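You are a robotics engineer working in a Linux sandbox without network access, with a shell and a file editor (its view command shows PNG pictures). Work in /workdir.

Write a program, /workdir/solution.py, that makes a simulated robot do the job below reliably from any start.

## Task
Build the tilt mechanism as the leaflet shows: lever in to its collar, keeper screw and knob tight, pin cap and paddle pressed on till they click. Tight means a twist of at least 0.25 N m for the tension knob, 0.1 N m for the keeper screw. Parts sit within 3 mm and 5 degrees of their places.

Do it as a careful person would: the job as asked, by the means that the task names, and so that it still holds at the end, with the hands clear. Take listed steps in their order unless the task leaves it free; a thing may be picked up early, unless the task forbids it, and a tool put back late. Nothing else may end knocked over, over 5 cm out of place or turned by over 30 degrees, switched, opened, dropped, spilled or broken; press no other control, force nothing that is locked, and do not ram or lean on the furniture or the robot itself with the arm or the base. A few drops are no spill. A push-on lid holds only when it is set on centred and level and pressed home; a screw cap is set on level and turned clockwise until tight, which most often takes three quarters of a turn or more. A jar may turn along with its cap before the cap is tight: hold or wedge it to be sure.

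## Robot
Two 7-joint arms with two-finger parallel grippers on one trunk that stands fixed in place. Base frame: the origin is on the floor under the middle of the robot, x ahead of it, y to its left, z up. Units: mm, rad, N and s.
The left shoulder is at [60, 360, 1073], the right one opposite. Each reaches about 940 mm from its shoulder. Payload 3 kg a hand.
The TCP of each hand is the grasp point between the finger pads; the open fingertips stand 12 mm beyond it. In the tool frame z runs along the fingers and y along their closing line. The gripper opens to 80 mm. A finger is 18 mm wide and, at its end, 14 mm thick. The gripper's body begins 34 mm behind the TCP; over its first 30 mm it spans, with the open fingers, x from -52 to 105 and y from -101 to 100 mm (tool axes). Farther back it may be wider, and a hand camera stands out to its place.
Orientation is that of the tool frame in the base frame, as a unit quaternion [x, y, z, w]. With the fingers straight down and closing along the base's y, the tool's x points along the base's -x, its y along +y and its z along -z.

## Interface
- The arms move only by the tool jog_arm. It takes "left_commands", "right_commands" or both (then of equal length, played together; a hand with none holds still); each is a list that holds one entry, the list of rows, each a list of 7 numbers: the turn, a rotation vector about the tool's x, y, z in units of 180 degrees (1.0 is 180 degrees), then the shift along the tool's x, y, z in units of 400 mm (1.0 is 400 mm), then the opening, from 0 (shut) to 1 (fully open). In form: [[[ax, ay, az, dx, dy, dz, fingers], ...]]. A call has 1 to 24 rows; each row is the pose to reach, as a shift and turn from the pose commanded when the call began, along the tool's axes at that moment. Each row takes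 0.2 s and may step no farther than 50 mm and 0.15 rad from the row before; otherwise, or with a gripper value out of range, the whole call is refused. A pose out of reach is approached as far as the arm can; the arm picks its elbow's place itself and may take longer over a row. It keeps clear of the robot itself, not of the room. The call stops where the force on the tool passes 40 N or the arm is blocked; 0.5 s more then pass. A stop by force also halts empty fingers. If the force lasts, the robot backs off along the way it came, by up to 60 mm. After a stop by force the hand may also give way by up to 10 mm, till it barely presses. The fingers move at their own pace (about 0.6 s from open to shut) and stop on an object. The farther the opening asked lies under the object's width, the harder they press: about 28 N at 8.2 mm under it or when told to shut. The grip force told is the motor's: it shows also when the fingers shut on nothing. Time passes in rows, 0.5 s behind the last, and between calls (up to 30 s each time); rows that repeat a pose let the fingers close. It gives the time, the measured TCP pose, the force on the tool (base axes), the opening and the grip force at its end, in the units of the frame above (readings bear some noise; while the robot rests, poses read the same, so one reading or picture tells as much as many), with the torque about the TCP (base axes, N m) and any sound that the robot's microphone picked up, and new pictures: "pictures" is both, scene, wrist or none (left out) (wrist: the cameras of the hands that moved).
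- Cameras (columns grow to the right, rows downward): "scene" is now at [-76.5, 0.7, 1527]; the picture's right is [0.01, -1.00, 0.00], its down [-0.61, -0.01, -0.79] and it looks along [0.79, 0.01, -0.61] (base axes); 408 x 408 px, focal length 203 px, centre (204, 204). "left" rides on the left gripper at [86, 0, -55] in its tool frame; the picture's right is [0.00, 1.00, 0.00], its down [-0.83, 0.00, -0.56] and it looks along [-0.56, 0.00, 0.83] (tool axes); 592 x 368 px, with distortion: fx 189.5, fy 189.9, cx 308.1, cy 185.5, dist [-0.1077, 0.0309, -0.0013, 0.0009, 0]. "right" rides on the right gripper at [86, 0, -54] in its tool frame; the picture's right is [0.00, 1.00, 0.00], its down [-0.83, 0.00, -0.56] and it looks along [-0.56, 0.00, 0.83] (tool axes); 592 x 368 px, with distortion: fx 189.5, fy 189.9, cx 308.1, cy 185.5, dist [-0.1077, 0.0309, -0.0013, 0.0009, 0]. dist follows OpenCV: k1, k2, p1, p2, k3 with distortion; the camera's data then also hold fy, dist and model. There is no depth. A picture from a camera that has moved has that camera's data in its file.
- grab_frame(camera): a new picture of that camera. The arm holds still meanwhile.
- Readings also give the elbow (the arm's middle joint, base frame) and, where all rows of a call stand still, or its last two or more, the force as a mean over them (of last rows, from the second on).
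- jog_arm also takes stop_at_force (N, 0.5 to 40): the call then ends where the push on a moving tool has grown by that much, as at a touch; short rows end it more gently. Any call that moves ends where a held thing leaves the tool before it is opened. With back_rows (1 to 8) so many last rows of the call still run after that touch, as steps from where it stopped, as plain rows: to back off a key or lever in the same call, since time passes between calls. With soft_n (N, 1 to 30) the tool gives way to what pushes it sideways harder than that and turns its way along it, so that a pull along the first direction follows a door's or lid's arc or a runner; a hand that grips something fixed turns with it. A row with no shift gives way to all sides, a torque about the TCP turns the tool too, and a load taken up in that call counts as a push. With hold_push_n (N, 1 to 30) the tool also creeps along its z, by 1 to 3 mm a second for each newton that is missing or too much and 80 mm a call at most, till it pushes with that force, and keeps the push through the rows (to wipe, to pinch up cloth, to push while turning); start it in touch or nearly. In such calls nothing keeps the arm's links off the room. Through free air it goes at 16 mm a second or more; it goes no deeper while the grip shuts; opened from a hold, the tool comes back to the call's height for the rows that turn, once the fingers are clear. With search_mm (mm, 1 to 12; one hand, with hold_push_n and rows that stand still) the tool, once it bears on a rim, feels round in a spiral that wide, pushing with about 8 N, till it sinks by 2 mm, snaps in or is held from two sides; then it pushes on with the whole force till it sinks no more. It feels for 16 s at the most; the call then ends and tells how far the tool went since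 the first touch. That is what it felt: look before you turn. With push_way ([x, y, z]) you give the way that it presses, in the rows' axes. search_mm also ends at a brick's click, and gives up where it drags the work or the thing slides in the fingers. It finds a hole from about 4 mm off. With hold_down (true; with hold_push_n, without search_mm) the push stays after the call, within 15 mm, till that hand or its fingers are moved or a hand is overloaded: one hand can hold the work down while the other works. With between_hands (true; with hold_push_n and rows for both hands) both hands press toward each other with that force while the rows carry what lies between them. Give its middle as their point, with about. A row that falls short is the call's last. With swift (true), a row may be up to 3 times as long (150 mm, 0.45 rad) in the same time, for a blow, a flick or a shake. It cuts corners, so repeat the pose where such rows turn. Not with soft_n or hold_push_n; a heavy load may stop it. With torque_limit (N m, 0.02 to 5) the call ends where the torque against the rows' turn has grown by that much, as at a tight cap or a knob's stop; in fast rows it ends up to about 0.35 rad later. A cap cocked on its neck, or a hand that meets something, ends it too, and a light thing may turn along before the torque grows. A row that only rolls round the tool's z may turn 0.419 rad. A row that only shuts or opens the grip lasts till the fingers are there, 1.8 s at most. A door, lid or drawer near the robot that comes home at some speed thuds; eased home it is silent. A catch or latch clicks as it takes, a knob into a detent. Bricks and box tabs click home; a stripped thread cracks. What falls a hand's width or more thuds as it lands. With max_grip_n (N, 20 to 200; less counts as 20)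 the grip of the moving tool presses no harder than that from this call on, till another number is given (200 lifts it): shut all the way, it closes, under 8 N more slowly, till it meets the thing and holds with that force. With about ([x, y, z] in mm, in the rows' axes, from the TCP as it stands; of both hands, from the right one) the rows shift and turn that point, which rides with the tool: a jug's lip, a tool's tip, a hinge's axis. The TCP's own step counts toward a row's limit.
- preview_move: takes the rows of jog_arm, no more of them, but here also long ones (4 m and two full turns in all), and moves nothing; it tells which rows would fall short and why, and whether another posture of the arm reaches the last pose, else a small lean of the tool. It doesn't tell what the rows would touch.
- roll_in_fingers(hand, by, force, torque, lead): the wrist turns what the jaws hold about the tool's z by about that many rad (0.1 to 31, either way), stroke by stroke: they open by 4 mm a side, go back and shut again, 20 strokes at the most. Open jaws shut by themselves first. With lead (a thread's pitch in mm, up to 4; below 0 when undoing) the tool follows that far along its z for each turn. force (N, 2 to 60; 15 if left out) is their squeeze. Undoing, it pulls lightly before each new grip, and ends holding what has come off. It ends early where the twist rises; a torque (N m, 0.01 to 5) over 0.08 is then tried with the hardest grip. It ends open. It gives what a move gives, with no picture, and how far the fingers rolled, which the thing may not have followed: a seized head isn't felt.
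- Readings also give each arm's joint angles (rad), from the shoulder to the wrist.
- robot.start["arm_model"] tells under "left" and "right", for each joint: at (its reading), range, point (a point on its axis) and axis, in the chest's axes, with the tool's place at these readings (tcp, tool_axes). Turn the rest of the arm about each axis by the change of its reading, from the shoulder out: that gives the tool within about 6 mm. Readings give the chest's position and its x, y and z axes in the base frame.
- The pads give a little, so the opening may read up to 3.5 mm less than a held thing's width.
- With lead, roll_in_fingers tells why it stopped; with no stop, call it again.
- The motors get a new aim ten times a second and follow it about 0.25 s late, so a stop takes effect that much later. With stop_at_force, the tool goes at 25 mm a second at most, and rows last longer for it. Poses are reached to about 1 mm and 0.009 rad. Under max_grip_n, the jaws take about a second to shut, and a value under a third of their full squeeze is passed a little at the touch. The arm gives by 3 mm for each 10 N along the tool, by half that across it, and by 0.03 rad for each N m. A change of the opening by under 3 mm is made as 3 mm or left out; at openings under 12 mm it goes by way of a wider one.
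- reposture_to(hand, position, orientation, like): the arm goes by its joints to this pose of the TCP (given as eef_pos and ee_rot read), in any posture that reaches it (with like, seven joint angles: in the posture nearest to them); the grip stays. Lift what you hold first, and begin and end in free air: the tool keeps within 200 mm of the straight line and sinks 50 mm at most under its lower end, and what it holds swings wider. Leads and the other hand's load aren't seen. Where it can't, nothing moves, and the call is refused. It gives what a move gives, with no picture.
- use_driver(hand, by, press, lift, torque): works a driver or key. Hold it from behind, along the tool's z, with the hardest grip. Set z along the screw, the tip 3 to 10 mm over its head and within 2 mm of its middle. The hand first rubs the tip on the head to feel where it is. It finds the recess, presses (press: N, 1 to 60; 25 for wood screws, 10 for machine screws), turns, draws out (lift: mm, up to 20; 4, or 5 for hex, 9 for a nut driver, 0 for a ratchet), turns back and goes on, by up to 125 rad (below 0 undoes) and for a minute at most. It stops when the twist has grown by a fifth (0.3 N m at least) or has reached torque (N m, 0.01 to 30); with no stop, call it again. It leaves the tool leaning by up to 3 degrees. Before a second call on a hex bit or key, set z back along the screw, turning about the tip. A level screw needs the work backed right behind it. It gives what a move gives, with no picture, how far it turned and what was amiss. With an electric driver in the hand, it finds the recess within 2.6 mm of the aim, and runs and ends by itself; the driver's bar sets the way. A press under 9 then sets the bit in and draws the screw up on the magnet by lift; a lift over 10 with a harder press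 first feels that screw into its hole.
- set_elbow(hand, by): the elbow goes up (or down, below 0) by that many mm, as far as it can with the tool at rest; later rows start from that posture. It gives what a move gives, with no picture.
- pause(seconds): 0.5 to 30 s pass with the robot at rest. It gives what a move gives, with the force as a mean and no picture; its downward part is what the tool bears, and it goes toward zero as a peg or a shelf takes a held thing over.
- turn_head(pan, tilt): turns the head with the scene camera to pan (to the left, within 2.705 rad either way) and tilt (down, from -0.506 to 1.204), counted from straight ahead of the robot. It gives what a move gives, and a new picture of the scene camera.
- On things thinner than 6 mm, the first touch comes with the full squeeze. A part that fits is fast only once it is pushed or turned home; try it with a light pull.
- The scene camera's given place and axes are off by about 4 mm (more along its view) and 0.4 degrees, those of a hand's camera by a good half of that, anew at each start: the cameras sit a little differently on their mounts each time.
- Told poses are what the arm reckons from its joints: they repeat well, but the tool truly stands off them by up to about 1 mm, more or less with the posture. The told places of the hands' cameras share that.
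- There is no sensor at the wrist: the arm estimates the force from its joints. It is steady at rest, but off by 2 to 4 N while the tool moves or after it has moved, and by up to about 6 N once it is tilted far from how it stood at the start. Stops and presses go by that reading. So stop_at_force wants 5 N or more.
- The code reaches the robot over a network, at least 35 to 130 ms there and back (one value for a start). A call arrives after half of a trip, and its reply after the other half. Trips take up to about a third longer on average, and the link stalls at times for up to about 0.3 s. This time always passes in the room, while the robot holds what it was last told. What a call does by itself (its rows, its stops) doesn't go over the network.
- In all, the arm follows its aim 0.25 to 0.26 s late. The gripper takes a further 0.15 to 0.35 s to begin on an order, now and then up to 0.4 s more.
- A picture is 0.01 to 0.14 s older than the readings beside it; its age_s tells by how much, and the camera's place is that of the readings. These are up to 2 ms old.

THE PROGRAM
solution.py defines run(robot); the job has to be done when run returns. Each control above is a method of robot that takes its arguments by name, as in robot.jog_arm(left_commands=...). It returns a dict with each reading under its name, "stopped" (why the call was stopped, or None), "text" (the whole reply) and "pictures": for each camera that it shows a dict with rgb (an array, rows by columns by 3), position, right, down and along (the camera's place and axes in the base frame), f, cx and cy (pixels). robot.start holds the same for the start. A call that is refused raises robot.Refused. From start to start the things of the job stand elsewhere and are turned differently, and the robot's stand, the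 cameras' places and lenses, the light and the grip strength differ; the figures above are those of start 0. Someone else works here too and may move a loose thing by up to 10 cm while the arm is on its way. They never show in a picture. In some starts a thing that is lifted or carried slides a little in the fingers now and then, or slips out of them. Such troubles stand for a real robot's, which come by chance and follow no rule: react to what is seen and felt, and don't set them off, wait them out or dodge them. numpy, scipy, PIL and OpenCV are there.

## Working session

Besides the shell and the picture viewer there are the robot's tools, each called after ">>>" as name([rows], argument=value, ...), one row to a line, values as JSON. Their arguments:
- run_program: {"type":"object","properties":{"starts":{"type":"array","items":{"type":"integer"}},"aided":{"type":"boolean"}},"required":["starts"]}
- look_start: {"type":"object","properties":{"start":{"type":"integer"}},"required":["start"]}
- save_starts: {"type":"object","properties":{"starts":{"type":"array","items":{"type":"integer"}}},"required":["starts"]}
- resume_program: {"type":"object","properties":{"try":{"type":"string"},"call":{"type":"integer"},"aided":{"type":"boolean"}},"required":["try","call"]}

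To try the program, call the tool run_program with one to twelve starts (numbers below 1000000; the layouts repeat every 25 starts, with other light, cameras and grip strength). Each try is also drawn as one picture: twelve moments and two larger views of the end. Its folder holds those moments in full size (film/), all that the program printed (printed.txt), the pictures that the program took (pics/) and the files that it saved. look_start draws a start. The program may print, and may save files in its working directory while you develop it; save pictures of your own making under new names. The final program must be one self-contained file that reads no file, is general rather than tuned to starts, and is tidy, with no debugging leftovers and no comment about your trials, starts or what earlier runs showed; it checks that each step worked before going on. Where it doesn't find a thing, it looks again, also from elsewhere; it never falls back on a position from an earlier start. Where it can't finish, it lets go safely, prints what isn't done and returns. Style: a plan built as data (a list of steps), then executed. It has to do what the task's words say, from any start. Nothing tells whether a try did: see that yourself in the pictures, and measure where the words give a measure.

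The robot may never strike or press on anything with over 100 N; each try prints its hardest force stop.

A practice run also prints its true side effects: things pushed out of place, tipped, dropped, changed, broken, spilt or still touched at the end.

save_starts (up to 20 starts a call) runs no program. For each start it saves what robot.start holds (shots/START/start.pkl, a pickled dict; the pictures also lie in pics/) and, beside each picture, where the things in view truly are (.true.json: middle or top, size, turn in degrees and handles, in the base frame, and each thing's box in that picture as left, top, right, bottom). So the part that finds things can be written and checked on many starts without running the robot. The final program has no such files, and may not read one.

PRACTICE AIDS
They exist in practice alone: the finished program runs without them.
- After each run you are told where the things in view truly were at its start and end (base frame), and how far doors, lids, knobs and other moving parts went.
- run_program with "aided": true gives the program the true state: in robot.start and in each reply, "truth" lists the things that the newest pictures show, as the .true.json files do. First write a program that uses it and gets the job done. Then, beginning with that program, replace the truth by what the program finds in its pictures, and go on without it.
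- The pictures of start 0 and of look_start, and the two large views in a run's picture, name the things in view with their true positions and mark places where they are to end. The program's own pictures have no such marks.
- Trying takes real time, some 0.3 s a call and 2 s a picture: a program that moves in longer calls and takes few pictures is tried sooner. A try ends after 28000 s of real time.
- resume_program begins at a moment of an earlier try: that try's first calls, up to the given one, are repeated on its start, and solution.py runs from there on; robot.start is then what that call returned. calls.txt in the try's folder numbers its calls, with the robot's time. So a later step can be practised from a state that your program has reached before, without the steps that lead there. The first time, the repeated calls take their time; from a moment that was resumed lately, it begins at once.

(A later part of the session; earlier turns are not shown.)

```bash
cd /workdir; cat src/b_models.py src/b_parts.py
```

```text
def plate_shape():
    """x runs toward the stud, y to the side of the pin's head, z up from the foot."""
    s = Shape(4).box((-125, 125), (-88, 88), (0, 18)).box((-112.5, 112.5), (-58.4, 45.1), (18, 20.8), edges=False)
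    half = [(83.7, 45.1), (83.7, 80.3), (112.5, 80.3), (112.5, -80.3), (83.7, -80.3), (83.7, -58.4)]
    s.loop([(x, y, 20.5) for x, y in half + [(-x, y) for x, y in half[::-1]]])
    for side in (1, -1):
        s.prism([(-98.2, 20.5), (39.7, 20.5), (39.7, 32), (21.7, 65), (-62.5, 65), (-98.2, 28)],
                *sorted((30.2 * side, 33 * side)), axes=(0, 2, 1))
        for y in (30.2 * side, 33 * side):
            s.ring((PIVOT[0], y, PIVOT[1]), Y, 4.6).ring((LEVER_HOLE[0], y, LEVER_HOLE[1]), Y, 4.3)
        s.ring((98.4, 67.2 * side, 23), Z, 6.6).ring((-98.4, 67.2 * side, 23), Z, 6.6)
    s.rod(20.5, 31.3, 3.1, at=(PEG, 0)).rod(20.5, 82, 3.8, at=(STUD, 0))
    for y in ((-57.6, -54.2), (-36.8, -33.3)):
        s.box((-87.3, -63.4), y, (55.7, 58))
    return s.box((-87.3, -63.4), (-57.6, -33.3), (20.5, 55.7)).ring((*SCREW_HOLE, 55.7), Z, 2.7)


def housing_shape():
    s = Shape(3).box((-75, 8.4), (-28.8, 28.8), (0, 50.7)).box((8.4, 74.8), (-24.4, 24.4), (0, 3.6))
    s.rod(50.7, 77.2, 19.5, at=(SOCKET, 0)).ring((SOCKET, 0, 77.2), Z, 15.2).ring((51.2, 0, 5.5), Z, 10.3)
    for y in (-28.8, 28.8):
        s.ring((-9.4, y, 22.3), Y, 4.3).ring((-61.5, y, 31), Y, 4.3)
    return s


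def keeper_shape():
    s = Shape(2).box((-26.2, -0.9), (-7.6, 7.6), (18, 40.3)).box((-0.9, 25.9), (-7.6, 7.6), (18, 20.5))
    s.box((-26.2, -18.5), (-7.6, 7.6), (0, 18)).box((-9.2, -0.9), (-7.6, 7.6), (0, 18))
    return s.ring((15.9, 0, 20.5), Z, 3)


def paddle_shape():
    outline = [(-9, 24), (9, 24), (21.3, 41), (21.3, 70.5), (15, 77), (-15, 77), (-21.3, 70.5), (-21.3, 41)]
    return Shape(3).prism(outline, -7.7, 7.7, axes=(1, 2, 0)).rod(0, 24, 7.5)


def gripper_shape(opening):
    """In the tool's frame; all but the fingers is drawn a little too large."""
    s = Shape().prism([(-21, -32), (21, -32), (34, -72), (34, -122), (-34, -122), (-34, -72)], -106, 106, (0, 2, 1), False)
    for side in (1, -1):
        y = lambda d: side * (opening / 2 + d)
        s.box((-9.2, 9.2), sorted((y(0), y(14))), (-5, 12.4), False)
        s.prism([(y(8), -5), (y(14), -5), (y(26), -24), (y(26), -34), (y(10), -34)], -10.5, 10.5, (1, 2, 0), False)
    s.box((-55, -25), (-27, 27), (-86, -34), False).box((20, 78), (-83, -20), (-150, -103), False)
    s.prism([(73, -56), (93, -42), (117, -66), (100, -86), (30, -104), (30, -83)], -22, 22, (0, 2, 1), False)
    return s.rod(-290, -100, 50, edges=False)


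def board_shape():
    """The parts board with its cradles and its label; z is 0 on its top."""
    s = Shape(10).loop([(-175, -450, 0), (175, -450, 0), (175, 450, 0), (-175, 450, 0)])
    for x, half, places, top in ((-134, 10, (295, 340), 15), (-139, 10, (-110, -265), 15),
                                 (-78, 21, (-155,), 30), (-78, 31, (-243, -310), 30)):
        for y in places:
            s.box((x - half, x + half), (y - 6, y + 6), (0, top), False)
    s.box((-155, -125), (-395, -365), (0, 16), False).rod(0, 7, 10, at=(-5, 325), edges=False)
    return s.box((-174, -154), (314, 444), (-2, -1), False)


def surroundings_shape():
    """The room that the leaflet and the cloth take up behind the board."""
    s = Shape().prism([(190, -9), (400, -9), (400, 300), (365, 300)], -230, 230, (0, 2, 1), False)
    return s.box((60, 300), (480, 700), (-9, 80), False)


def pad_marks(opening):
    """The edges between the dark pads and the fingers, as the hand's own camera sees them."""
    s = Shape(1.5)
    for side in (1, -1):
        inner, outer = side * (opening / 2 + 2), side * (opening / 2 + 9)
        s.line((9.6, inner, 8), (9.6, outer, 8)).line((9.6, outer, 7), (9.6, outer, -4.8))
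        s.line((8.6, outer, -5.85), (-8.6, outer, -5.85)).line((-9.6, outer - side, -5.85), (-9.6, inner + side, -5.85))
    return s


# Places on the plate and in the housing.
PEG, STUD, SOCKET = -20.3, 65.4, -35.5
PIVOT, LEVER_HOLE, SCREW_HOLE = (5.8, 43), (-46.2, 52), (-75.3, -45.5)

# Round parts have their z along their axis and their origin at the end that goes in first.
SHAPES = {
    "board": board_shape(),
    "surroundings": surroundings_shape(),
    "plate": plate_shape(),
    "stop": Shape(2).rod(0, 14, 11).ring((0, 0, 14), Z, 4.3),
    "housing": housing_shape(),
    "pin": Shape(2).turned((0, 2.3), (4, 3.9), (78, 3.9), (78, 7.9), (91.5, 7.9)),
    "cap": Shape(1.5).turned((0, 8.4), (15.2, 8.4), (16.7, 7)),
    "spring": Shape(2.5).rod(0, 39.2, 17).ring((0, 0, 39.2), Z, 13.1),
    "sleeve": Shape(3).rod(0, 37, 23).ring((0, 0, 37), Z, 18.5),
    "washer": Shape(2).rod(0, 4.8, 17.1).ring((0, 0, 4.8), Z, 5.3),
    "knob": Shape(3).turned((0, 16), (4, 16), (4, 24.3), (9, 26.7), (37, 26.7), (42, 24.3)),
    "lever": Shape(3).turned((0, 2.4), (5, 3.8), (74, 3.8), (74, 8.7), (77.3, 8.7), (77.3, 3.8), (220, 3.8)),
    "keeper": keeper_shape(),
    "screw": Shape(1).turned((0, 2.35), (11.7, 2.35), (11.7, 4.8), (14.5, 4.8), (15.6, 3.7)),
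    "paddle": paddle_shape(),
    "gas lift": Shape(4).turned((0, 12), (25, 13.9), (85, 13.9), (85, 24.4), (200, 24.4)),
    "screwdriver": Shape(3).turned((0, 1.2), (4, 2.3), (103.5, 2.3), (103.5, 10.3), (107.5, 12.7), (126.5, 12.5), (152, 16),
                                   (195.5, 16.8), (204, 10)).ring((0, 0, 126.5), Z, 12.6).ring((0, 0, 191.5), Z, 16.8),
}

SHAPES["screwdriver"].corners[:, 0] *= 0.8  # its handle is flatter than it is wide

SEATS = {
    "stop": shift(PEG, 0, 21),
    "housing": shift(14.8, 0, 21),
    "pin": frame(Y, (PIVOT[0], -45, PIVOT[1])),
    "cap": frame(-Y, (PIVOT[0], -33.3, PIVOT[1])),
    "spring": shift(STUD, 0, 25),
    "sleeve": shift(STUD, 0, 25),
    "washer": shift(STUD, 0, 65),
    "knob": shift(STUD, 0, 70),
    "lever": frame(-Y, (LEVER_HOLE[0], 41, LEVER_HOLE[1])),
    "keeper": shift(SCREW_HOLE[0] + 15.9, SCREW_HOLE[1], 37.7) @ turn(Z, 180),
    "screw": shift(*SCREW_HOLE, 46.5),
    "paddle": frame(-Y, (LEVER_HOLE[0], -157.3, LEVER_HOLE[1])),
    "gas lift": shift(14.8 + SOCKET, 0, 72),
}

BOARD, TABLE = 749.0, 740.0
WORK = shift(-70, 55, 0) @ turn(Z, -10)  # the place on the board where both hands reach all round the plate


# ---------------------------------------------------------------- the parts: how they look, lie, are held and go in

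@dataclass(eq=False)
class Grip:
    pose: np.ndarray  # the tool in the part's frame
    width: float
    cost: float = 0
    rough: bool = False  # good only for moving the part to a better place
    doubt: float = 0  # how much narrower than width the part may turn out between the fingers
    play: float = 12  # how much wider the fingers stand as they come down
    squeeze: float = 0  # the opening asked to hold the part
    hand: str = None  # the only hand that may use it


@dataclass
class Part:
    hand: str
    paints: list  # colours, each with the range of z that has it
    rests: list  # how it may lie: the slope of its z and its spin about it; the proper way comes first
    spin: float  # it is the same when turned about its z by this much
    grips: list
    way: list = ()  # the shifts from its seat through which it goes in
    home: float = 3  # how far short of the way's last point it may stop
    plain: float = 0.3  # the least share of its edges that shows when it is in its seat
    cradle: np.ndarray = None  # where the board keeps it
    pace: float = 2  # its step into the seat, in mm a row
    push: float = 9  # the force at which it counts as held up on its way in
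    stray: tuple = (1, 1, 0)  # how far it may be off along the seat's axes when it is held up

    @cached_property
    def turns(self):
        return np.array([turn(Z, degrees) for degrees in np.arange(0, 360, self.spin)])


def grips(z, width, pitches, spins=(0,), at=(0, 0), x=0, back=0, cost=0, **kind):
    """Grips across a part at the height z, the first pitch and spin being the best. Pitch 0 is from its top."""
    return [Grip(shift(*at, z) @ turn(Z, spin) @ turn(Y, pitch) @ DOWN @ shift(x, 0, -back), width,
                 cost + 0.7 * i + 0.1 * j, **kind) for i, pitch in enumerate(pitches) for j, spin in enumerate(spins)]


def any_way(name, closing, width, centres, backs=(9,), xs=(0,)):
    """Rough grips from all round a closing line; of each kind of value the first is the best."""
    hand, cloud = gripper_shape(width + 7), SHAPES[name].cloud
    found = [Grip(shift(centre) @ swing(Y, sign * unit(closing)) @ turn(Y, pitch) @ DOWN @ shift(x, 0, -back), width, AWKWARD + i + j + k, True, 2, 7)
             for (i, centre), (j, back), (k, x) in itertools.product(*map(enumerate, (centres, backs, xs)))
             for sign in (1, -1)[:1 + (PARTS[name].spin == 360)] for pitch in range(0, 360, 15)]
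    return [grip for grip in found if hand.distance(apply(inv(grip.pose), cloud)).min() > 1]


def along(*heights):
    return np.outer(heights, Z)


def straight(start, end=0):
    return [(0, 0, start), (0, 0, end)]


def lowest(name, pose):
    return apply(pose, SHAPES[name].corners)[:, 2].min()


def grounded(name, pose, height):
    return shift(0, 0, height - lowest(name, pose)) @ pose


def resting(name, slope, spin):
    """The pose of a part that lies on a floor at the origin."""
    pose = turn(Y, 90 - slope) @ turn(Z, spin)
    return grounded(name, shift(-apply(pose, SHAPES[name].middle)) @ pose, 0)


DRIVER = "screwdriver"
AWKWARD = 7  # grips of this cost are the last resort
UPRIGHT, LYING, INVERTED, SIDES = (90, 0), (0, 0), (-90, 0), [(0, 90), (0, -90), (0, 180)]
DARK, GREY = [("dark", 0, 999)], [("grey", 0, 999)]
SOFT = {"squeeze": 18.8, "doubt": 2}
TUMBLED = (45, -45, 60, -60, 90, -90, 135, -135)

# In the order in which they are looked for: what is easy to tell comes first.
PARTS = {
    "plate": Part("left", [("dark", 19, 21)], [UPRIGHT], 360,
                  grips(55, 66, (0, -12, 12, -24, 24), (0, 180), at=(-5, 0))),
    "gas lift": Part("right", [("grey", 0, 85), ("dark", 85, 200)], [LYING], 7.5,
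                     grips(128, 49, (90, -90)), straight(36), 8, cradle=frame(-Y, (-78, -140, 28))),
    "housing": Part("left", DARK, [UPRIGHT, *SIDES, INVERTED, (-49, 0), (-38, 180)], 360,
                    grips(66, 39, (0,), (90, 270, 75, 105, 255, 285), at=(SOCKET, 0))
                    + grips(68, 39, (-15, -28, 15), (90, 270), at=(SOCKET, 0), cost=1)
                    + grips(68, 39, (0, -15, -28), (45, 135, 225, 315, 0, 180), at=(SOCKET, 0), cost=2, rough=True)
                    + grips(69, 39, TUMBLED[:4], (90, 270), at=(SOCKET, 0), cost=4), straight(68), plain=0.17),
    DRIVER: Part("right", [("red", 104, 126), ("dark", 126, 192)], [(4, 0)], 7.5,
                 grips(149, 33, (-107, -100), back=8, hand="right")
                 + grips(180, 33, (60, 50), back=8, hand="left") + grips(180, 33, (-60, -50), (180,), back=8, hand="left")),
    "paddle": Part("right", DARK, [LYING, (0, 90)], 180,
                   grips(12, 15, (90, 75), (0, 5, -5, 7, -7), back=9)
                   + grips(55, 42.6, (90, -90, 75, -75), back=8, cost=2, rough=True), straight(30), 12, 0.2),
    "lever": Part("right", DARK, [(-2, 0)], 7.5, grips(118, 7.6, (90, 75), back=6.5) + grips(118, 7.6, (90, -90), back=9.5, cost=2),
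                  straight(86), 2, 0.4, stray=(2.8, 1.6, 0), cradle=frame(-Y, (-139, -80, 14))),
    "pin": Part("left", GREY, [(3, 0)], 15, grips(85, 15.8, (-50, -60, -70), x=-5.7, back=8.7)
                + grips(50, 7.8, (-90, 90), back=8, cost=2, rough=True), straight(90), 4, 0.35, stray=(2, 1.4, 0), cradle=frame(Y, (-134, 275.3, 14))),
    "washer": Part("left", GREY, [UPRIGHT], 15, grips(11, 34.2, (0,)) + grips(13.4, 34.2, (0,), cost=2), straight(24), 6,
                   cradle=shift(-5, 325, 7)),
    "stop": Part("left", [("red", 0, 99)], [UPRIGHT, LYING], 7.5,
                 grips(15, 22, (0,), **SOFT) + grips(16.3, 22, (-15, -28, 15), cost=1, rough=True, **SOFT)
                 + grips(7, 22, (60, -60, 90), back=7, cost=3, rough=True, **SOFT), straight(50), 8),
    "cap": Part("right", [("orange", 0, 99)], [UPRIGHT, LYING, INVERTED], 15,
                grips(17, 16.8, (-28,)) + grips(16.5, 16.8, (0, -15, 15), cost=1, rough=True)
                + grips(11, 16.8, (-75, -60), back=9, cost=3) + grips(9, 16.8, (60, 90), back=9, cost=4, rough=True)
                + grips(-0.3, 16.8, (152, -152, 160, -160), cost=4, rough=True), straight(22), 6, 0.36),
    "keeper": Part("right", GREY, [UPRIGHT, *SIDES, INVERTED, (56, 0), (-54, 0)], 360,
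                   grips(38, 25.3, (-10, -20, -30), (-90,), at=(-13.5, 0)) + grips(38, 25.3, (10, 20), (90,), at=(-13.5, 0), cost=2)
                   + grips(36, 15.2, (0, -20, 20), (0, 180), at=(-13.5, 0), cost=2, rough=True)
                   + grips(33, 25.3, (-60, 60, -90, 90), (-90, 90), at=(-13.5, 0), back=9, cost=4, rough=True),
                   [(0, 1.5, 26), (0, 1.5, 9), (0, 0, 6), (0, 0, 0)], 2.6, 0.4, pace=1.2),
    "sleeve": Part("left", GREY, [UPRIGHT, LYING], 15,
                   grips(36, 46, (0, -15, -28, 15)) + grips(26, 46, TUMBLED, back=6, cost=3), straight(64), 8),
    "spring": Part("left", GREY, [UPRIGHT, LYING], 15,
                   grips(36, 34, (0, -15, -28, 15)) + grips(28, 34, TUMBLED, back=4, cost=3), straight(64), 2.5),
    "knob": Part("left", DARK, [UPRIGHT, LYING, INVERTED], 15,
                 grips(32, 52.5, (0,), doubt=2) + grips(34, 52.5, (-15, -28, 15), cost=1, rough=True, doubt=2)
                 + grips(28, 52.5, TUMBLED, back=7, cost=3, rough=True, doubt=2), straight(20, 10), 2.5, 0.13),
    "screw": Part("right", [("speck", 0, 99)], [(14, 0), INVERTED], 15,
                  grips(13.4, 9.6, (76,), x=5.5, back=8.3)
                  + [grip for x in (0, 5, -5) for grip in grips(5, 4.7, (155, 180, 205), x=x, back=6.5, cost=2 + abs(x), rough=True)],
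                  [(0.5, 0, 17), (0.5, 0, 10), (0, 0, 7.5)], 2, pace=0.8, push=6),
}

# For parts that have fallen awkwardly: the closing line, the width, and where the pads may lie.
ASIDE = (0, 5, -5)
for part_name, *pinch in [
        ("gas lift", Y, 49, along(124, 108, 140), (2, 8)),
        ("housing", Y, 57.6, [(-30, 0, 30), (-30, 0, 14), (-30, 0, 42), (-55, 0, 30), (-6, 0, 30)], (2, 10)),
        ("housing", X, 39, [(SOCKET, 0, 68)], (4, 9)),
        ("housing", Z, 50.7, [(-4, 0, 25.3), (-4, 18, 25.3), (-4, -18, 25.3)], (4,)),
        (DRIVER, Y, 33, along(149, 175, 125), (8, 3)),
        ("paddle", Y, 15, along(12)),
        ("paddle", Y, 42.6, along(55)),
        ("paddle", X, 15.4, along(55, 68, 12), (2, 10)),
        ("lever", Y, 7.6, along(118, 95, 145, 60, 170, 35), (9.5,), ASIDE),
        ("pin", Y, 7.8, along(60, 40, 20), (9.5,), ASIDE),
        ("pin", Y, 15.8, along(85), (9,), ASIDE),
        ("stop", Y, 22, along(7, 11), (9,), ASIDE),
        ("cap", Y, 16.8, along(9, 13, 4), (9,), ASIDE),
        ("keeper", Y, 15.2, [(-13.5, 0, 30)], (4, 10), ASIDE),
        ("keeper", X, 25.3, [(-13.5, 0, 33)], (9,), ASIDE),
        ("sleeve", Y, 46, along(26, 10), (4, 9)),
        ("spring", Y, 34, along(28, 11), (4, 9)),
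        ("knob", Y, 52.5, along(28, 14), (4, 9)),
        ("screw", Y, 9.6, along(13.4), (9.6,), ASIDE)]:
    PARTS[part_name].grips += any_way(part_name, *pinch)
```

```bash
cd /workdir; cat src/g_moves.py; cat dev/ls.py; cat dev/drop.py
```

```text
# ---------------------------------------------------------------- choosing grips, picking up and setting down

@dataclass(eq=False)
class Place:
    """Where a part is taken or let go."""
    pose: np.ndarray
    shifts: np.ndarray  # from that pose to where the part comes from, in the base frame
    play: float  # how much wider than the part the fingers stand
    leans: tuple = (0,)  # how far the part may lean when it is let go, as shares of the angle at which it would fall over
    scoops: list = field(default_factory=list)  # further grips for the part as it lies here
    rated: dict = field(default_factory=dict)


@dataclass
class Move:
    cost: float
    hand: Hand
    name: str
    grip: Grip
    source: np.ndarray  # the part's pose, turned as the grip wants it
    target: Place


def on_floor(pose):
    return Place(pose, np.outer((0, 20, 50), Z), 12)


def in_seat(bench, name):
    seat, way = bench.seat(name), np.array(PARTS[name].way, float)
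    return Place(seat, np.linspace(way[-1], way[0], 3) @ seat[:3, :3].T, 8)


def slid(tool, step):
    """The tool moved by as much of the step as lets the open fingers slide past what is between them."""
    return shift(step - tool[:3, 1] * (tool[:3, 1] @ step)) @ tool


def leaning(name, pose, grip, share):
    """The part tipped so that the hand stands more upright, by a share of the angle at which it would fall over."""
    corners, middle = apply(pose, SHAPES[name].corners), apply(pose, SHAPES[name].middle)
    side, feet = unit((pose @ grip.pose)[:3, 2] * (1, 1, 0) + 1e-6 * X), corners[corners[:, 2] < corners[:, 2].min() + 1]
    edge = feet[(feet @ side).argmax()]
    degrees = share * np.clip(np.degrees(np.arctan2((edge - middle) @ side, middle[2] - edge[2])), 0, 56)
    return grounded(name, about(pose, edge, turn(np.cross(Z, side), degrees)), edge[2] + 0.22 * degrees)


def access(bench, hand, name, grip, place, cloud):
    """The cost of having a part in the grip at the place, and its pose there with the best of its turns."""
    if (hand, grip) not in place.rated:
        turned = [place.pose @ spin for spin in PARTS[name].turns]
        for share in place.leans:
            poses = [leaning(name, pose, grip, share) if share else pose for pose in turned]
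            ways = [[slid(pose @ grip.pose, step) for step in place.shifts] for pose in poses]
            ways = [[way[0], way[0] @ shift(0, 0, -40), *way[1:]] for way in ways]
            slant = [grip.rough * 2 * (1 + way[0][2, 2] + 2 * abs(way[0][2, 1])) for way in ways]
            best, cost = bench.rate(hand, ways, grip.width + min(place.play, grip.play), cloud, slant)
            place.rated[hand, grip] = cost + 4 * share, None if best is None else poses[best]
            if best is not None:
                break
    return place.rated[hand, grip]


def from_above(name, grip, place):
    """Whether the hand would come anywhere near from above."""
    return ((place.pose[2, :3] @ PARTS[name].turns[:, :3, :3]) @ grip.pose[:3, 2]).min() < 0.8 * place.leans[-1] - 0.2


def transfer(bench, hands, name, source, target, rough, cloud):
    """The cheapest move of a part from one place to another, or None."""
    best, same_side_up = None, (source.pose[2, :3] @ PARTS[name].turns[:, :3, :3] @ target.pose[2, :3]).max() > 0.8
    for grip, hand in itertools.product(sorted(PARTS[name].grips + source.scoops * int(same_side_up), key=lambda g: g.cost), hands):
        if best and best.cost < grip.cost + 1.5:
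            break
        if grip.hand not in (None, hand.name):
            continue
        if grip.rough and not (rough and from_above(name, grip, source) and from_above(name, grip, target)):
            continue
        cost = grip.cost
        for place in sorted((source, target), key=lambda p: -len(p.rated)):
            cost += access(bench, hand, name, grip, place, cloud)[0] if cost < np.inf else 0
        if cost < (best.cost if best else np.inf):
            best = Move(cost, hand, name, grip, source.rated[hand, grip][1], target)
    return best


def scoops(bench, name, cloud):
    """Rough grips on a small part from whichever side has room; it may turn as the fingers close."""
    pose, shape, hand, found = bench.poses[name], SHAPES[name], bench.left, []
    corners, cloud = apply(pose, shape.corners), cloud[norm(cloud - pose[:3, 3]) < 330]
    centre = (corners.min(0) + corners.max(0)) / 2
    for yaw, pitch, x in itertools.product(range(0, 360, 15), (0, -15, 15, -30, 30, -45), (0, 4, -4, 7, -7)):
        tool = turn(Z, yaw) @ turn(Y, pitch) @ DOWN
        across = (corners - centre) @ tool[:3, 1]
        width = np.ptp(across)
        tool = shift(centre) @ tool @ shift(x, (across.min() + across.max()) / 2, -9.6)
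        rise = max(1 - bench.headroom(hand.shape(width + 8), tool), 0)
        tool = shift(0, 0, rise) @ tool
        room = min(gap(hand.shape(width + 8), shift(0, 0, up) @ tool, cloud) for up in (0, 20))
        if rise < 0.15 * np.ptp(corners[:, 2]) and room > 1 and hand.shape(width + 8).distance(apply(inv(tool), corners)).min() > 1:
            cost = 2 + abs(pitch) / 15 + abs(x) / 4 + 2 * width / shape.size.min() + 4 / (room + 1)
            found.append(Grip(inv(pose) @ tool, width, cost, True, width - shape.size.min() / 2, 8 + 4 * (room > 4)))
    return sorted(found, key=lambda grip: grip.cost)[:80]


def free_spots(bench, name):
    """Spots that are free and away from the work; roomy, near ones on the side of the part's hand come first."""
    spots = apply(bench.board, list(itertools.product(range(-150, 61, 10), range(-550, 551, 10), [0])))
    spots[:, 2] = floor(bench.board, spots)
    radius = np.ptp(apply(resting(name, *PARTS[name].rests[0]), SHAPES[name].corners), axis=0)[:2].min() / 2
    room = np.minimum(cKDTree(bench.points(name)[:, :2]).query(spots[:, :2])[0], np.abs(beyond(bench.board, spots)) + 15) - radius
    across = np.maximum(-bench.hand_for(name).side * spots[:, 1] + spots[:, 0] - 760, 0)
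    merit = np.minimum(room, 70) - 0.08 * norm(spots - bench.middle(name)) - 0.5 * across
    merit[(room < 24) | (norm(spots - (bench.board @ WORK)[:3, 3]) < 190 + radius)] = -np.inf
    for _ in range(6):
        if merit.max() > -np.inf:
            spot = spots[merit.argmax()]
            merit[norm(spots - spot) < 60] = -np.inf
            yield spot


def free_poses(bench, name, spot, rests):
    """The poses in which a part can lie at the spot."""
    shape, cloud = SHAPES[name], bench.points(name)
    for rest in rests:
        for yaw in range(0, 1 if PARTS[name].spin < 180 and abs(rest[0]) == 90 else 360, 30):
            pose = shift(spot) @ turn(Z, yaw) @ resting(name, *rest)
            if gap(shape, pose, cloud) > 15 and np.ptp(floor(bench.board, apply(pose, shape.corners), -4)) == 0:
                yield pose


def routes(bench, name, source, onward, poses, cloud):
    """Yields the cheapest first move of the routes that stop over at one, two, three of the poses; None where there is none."""
    own, stations, goals, rough = bench.hand_for(name), [on_floor(pose) for pose in poses], [(onward, 0)], False
    while True:
        reached = {}
        for station, (goal, rest) in itertools.product(stations, goals):
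            move = station not in reached and transfer(bench, [own], name, station, goal or station, rough, cloud)
            if move:
                reached[station] = move.cost + rest
        goals = [(replace(station, leans=(0, 0.5, 0.8), rated={}), rest) for station, rest in sorted(reached.items(), key=lambda r: r[1])]
        moves = ((transfer(bench, [own, own.other], name, source, goal, True, cloud), rest) for goal, rest in goals)
        moves = itertools.islice((replace(move, cost=move.cost + rest) for move, rest in moves if move), 6)
        yield min(moves, key=lambda move: move.cost, default=None)
        stations, rough = [station for station in stations if station not in reached], True


def stopover(bench, name, onward, cloud):
    """The first of the fewest moves after which a part's own hand can take it to the onward place; or None."""
    source = replace(on_floor(bench.poses[name]), scoops=scoops(bench, name, cloud) if SHAPES[name].size.max() < 60 else [])
    for place, hands, rough in [(source, bench.hands, True)] + [(onward, [bench.hand_for(name)], False)] * bool(onward):
        if not transfer(bench, hands, name, place, place, rough, cloud):
            return None
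    proper, others = ([routes(bench, name, source, onward, free_poses(bench, name, spot, rests), cloud) for spot in free_spots(bench, name)]
                      for rests in (PARTS[name].rests[:1], PARTS[name].rests))
    return next(filter(None, map(next, proper + others[:3] * 3)), None)


def pick(bench, move):
    """Looks once more from right above, takes the part and lifts it."""
    hand, name, grip = move.hand, move.name, move.grip
    bench.park(hand.other)
    bench.travel(hand, slid(move.source @ grip.pose, 50 * Z), grip.width + grip.play)
    found = Evidence([hand.look()], bench.board, bench.things(name)).refit(name, move.source)
    if found.support < 0.1:
        hand.barred.append(move.source @ grip.pose)
        raise Trouble(f"the {name} is no longer where it was")
    bench.poses[name], tool = found.pose, found.pose @ grip.pose
    bench.homes.setdefault(name, found.pose)
    hand.feel(slid(tool, 40 * Z), slid(tool, 8 * Z), step=5)
    hand.feel(tool)
    arrived = norm(hand.pose[:3, 3] - tool[:3, 3]) < 2.5
    if arrived:
        hand.fingers(grip.squeeze)
    if not (arrived and hand.bears(grip)):
        hand.barred.append(tool)
        hand.fingers(grip.width + grip.play)
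        hand.feel(slid(hand.aim, 50 * Z), force=12, step=5)
        raise Trouble(f"the {hand.name} hand did not get hold of the {name}")
    x, _, z = (inv(tool) @ hand.pose)[:3, 3]
    hand.held, hand.move, hand.grip = name, replace(move, source=found.pose), replace(grip, pose=grip.pose @ shift(x, 0, z))
    del bench.poses[name]
    hand.line(shift(0, 0, 25) @ hand.aim, step=6)
    if not hand.bears(grip):
        raise Trouble(f"the {name} did not stay in the {hand.name} hand")


def approach(bench, hand, place):
    """Carries the load to where its way into the place begins; returns the turn that it has there."""
    cost, pose = access(bench, hand, hand.held, hand.move.grip, replace(place, rated={}), bench.cloud(hand))
    if cost == np.inf:
        raise Trouble(f"there is no room to place the {hand.held}")
    bench.travel(hand, shift(place.shifts[-1]) @ pose @ hand.grip.pose)
    return inv(place.pose) @ pose


def let_go(hand):
    hand.fingers(hand.grip.width + min(hand.grip.play, 8))
    hand.held = hand.grip = None
    hand.feel(hand.aim @ shift(0, 0, -45), force=12, step=5)


def set_down(bench, hand, place):
    name = hand.held
    spin = approach(bench, hand, replace(place, shifts=place.shifts[:2]))
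    check_load(bench, hand, hand.look())
    hand.feel(shift(0, 0, -4) @ place.pose @ spin @ hand.grip.pose, force=10 if name == "plate" else 5)
    bench.poses[name] = place.pose
    let_go(hand)


def movable(bench, *but):
    return [name for name in ("stop", "housing", "cap", "spring", "sleeve", "knob", "keeper", "screw", "paddle")
            if name in bench.poses and name not in but]


def direct_move(bench, name, target, hands, gone=()):
    """The move that takes a part straight to the target if the things named in gone were away, or None."""
    return transfer(bench, hands, name, on_floor(bench.poses[name]), replace(target, rated={}), False, bench.points(name, *gone))


def next_move(bench, name, target, hands, gone=()):
    """The move that takes a part to the target, else one that brings it to a better place first; or None."""
    loose = bench.points(name, "plate", "board", *bench.mounted, *gone)
    if target and min(gap(SHAPES[name], shift(step) @ target.pose, loose) for step in target.shifts) < 2:
        return None
    direct = target and direct_move(bench, name, target, hands, gone)
    leans = PARTS[name].rests[0] == UPRIGHT and 6 < angle(bench.poses[name][:3, 2], Z) < 45
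    if direct and not leans:
        return direct
    return stopover(bench, name, target and replace(target, rated={}), bench.points(name, *gone)) or direct


def in_the_way(bench, name, target, hands, waiting, planner):
    """The part without which, and without the nearer ones, the planner finds a move; or None."""
    ends = [bench.middle(name)] + ([target.pose[:3, 3]] if target else [])
    others = sorted(movable(bench, name, *waiting), key=lambda other: norm(bench.middle(other) - ends).min())[:4]
    return next((other for i, other in enumerate(others) if planner(bench, name, target, hands, others[:i + 1])), None)


def fetch(bench, name, target=None, waiting=()):
    """Takes a part in a grip that suits the target or, without one, some free place; returns the move.

    Where no grip does, the part or its neighbours are moved first.
    """
    for _ in range(6):
        locate(bench, name)
        hands = bench.hands if name == "plate" else [bench.hand_for(name)]
        move, blocker = next_move(bench, name, target, hands), None
        if not move or (target and move.grip.cost >= AWKWARD):
            blocker = in_the_way(bench, name, target, hands, waiting, direct_move if move else next_move)
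        if blocker and (not move or next_move(bench, blocker, None, ())):
            set_aside(bench, blocker, (name, *waiting))
            continue
        if not move:
            break
        pick(bench, move)
        if not target or move.target.pose is target.pose:
            return move
        set_down(bench, move.hand, move.target)
    raise Trouble(f"there is no way to take the {name}")


def set_aside(bench, name, waiting=()):
    move = fetch(bench, name, waiting=waiting)
    set_down(bench, move.hand, move.target)
"""exec(open('dev/ls.py').read()): L(run,call) -> Shot with .truth .state ; bench_at(run,call)"""
exec(open('/workdir/dev/base.py').read())
from PIL import Image
class FH:
    shapes={}; shape=Hand.shape
def L(run,call):
    d=pickle.load(open(f'/workdir/runs/{run}/shots/{call:04d}.pkl','rb'))
    hs=d['state']['hands'][d['hand']=='right']; h=FH(); h.name=d['hand']
    for k,v in hs.items(): setattr(h,k,v)
    pic=dict(d['pic']); pic['rgb']=cv2.imdecode(pic['rgb'],1)
    s=Shot(pic,h); s.truth,s.fresh,s.state,s.no=d['truth'],d['fresh'],d['state'],call
    return s
def calls(run): return [int(f[-8:-4]) for f in sorted(glob.glob(f'/workdir/runs/{run}/shots/*.pkl'))]
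def bench_at(run,call=None,step=None):
    class Rb: start=pickle.load(open(f'/workdir/runs/{run}/start.pkl','rb'))
    B=Bench(Rb); s=L(run,call).state if call else pickle.load(open(f'/workdir/runs/{run}/state{step:02d}.pkl','rb'))
    B.poses,B.mounted,B.missing,B.homes=s["poses"],s["mounted"],s.get("missing",{}),s.get("homes",{})
    for h,d in zip(B.hands,s['hands']):
        for k in('mount','wood','held','barred','aim','asked','lens','pose','joints','opening'): setattr(h,k,d[k])
        h.grip=d['grip'] and Grip(**d['grip'])
    return B
def TC(s,n): return np.array(s.truth[n]['centre'],float)
exec(open('/workdir/dev/offshot.py').read().split('def overlay')[1].join(['def overlay','']))
_bench_at=bench_at
def bench_at(*a,**k):
    B=_bench_at(*a,**k)
    for n,p in B.poses.items(): B.poses[n]=rigid(p[:3,:3],p[:3,3])
    for n,p in B.mounted.items(): B.mounted[n]=rigid(p[:3,:3],p[:3,3])
    return B


# ================================================================ DEV: deliberate drops to practise recovery
class _X: rng=None; done=set(); P=0.5; SEED=1
_pick3=pick
def _chance(B,key,p):
    if _X.rng is None: _X.rng=np.random.default_rng(int(abs(B.board[1,3])*1000)+_X.SEED)
    first=key not in _X.done; _X.done.add(key)
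    return first and _X.rng.random()<p
def _drop(B,h,high):
    r=_X.rng; name=h.held
    if high:
        top=shift(0,0,max(r.uniform(845,900)-h.aim[2,3],0))@h.aim
        h.feel(top,force=12,step=5)
        d=turn(Z,r.uniform(0,360))[:3,0]; d[0]*=.4
        tilted=about(top,top[:3,3],turn(turn(Z,r.uniform(0,360))[:3,0],r.uniform(0,30)))
        if B.room(h,tilted,B.cloud(h))>12: h.line(tilted)
        end=shift(60*d)@h.aim
        if B.room(h,end,B.cloud(h))<12: end=h.aim
    else: end=h.aim
    rows=[blend(h.aim,end,s) for s in (.25,.5,.75,1)]
    h.rows(rows,[min(h.grip.width+25,80)]*4); h.rows([h.aim]*3); h.fingers(h.grip.squeeze); h.lost=True
    _log('  DROPPED',name,_r(h.pose[:3,3]))
    raise Trouble('DROP '+name)
def pick(B,m):
    _pick3(B,m)
    if m.name!='plate' and _chance(B,m.name,_X.P): _drop(B,m.hand,True)
_true3=true_up
def true_up(B,h):
    ok=_true3(B,h)
    if _chance(B,'left driver',.5):
        if _X.rng.random()<.5: _drop(B,h,False)
        lay_driver(B,h); raise Trouble('DROP laid')
    return ok
```

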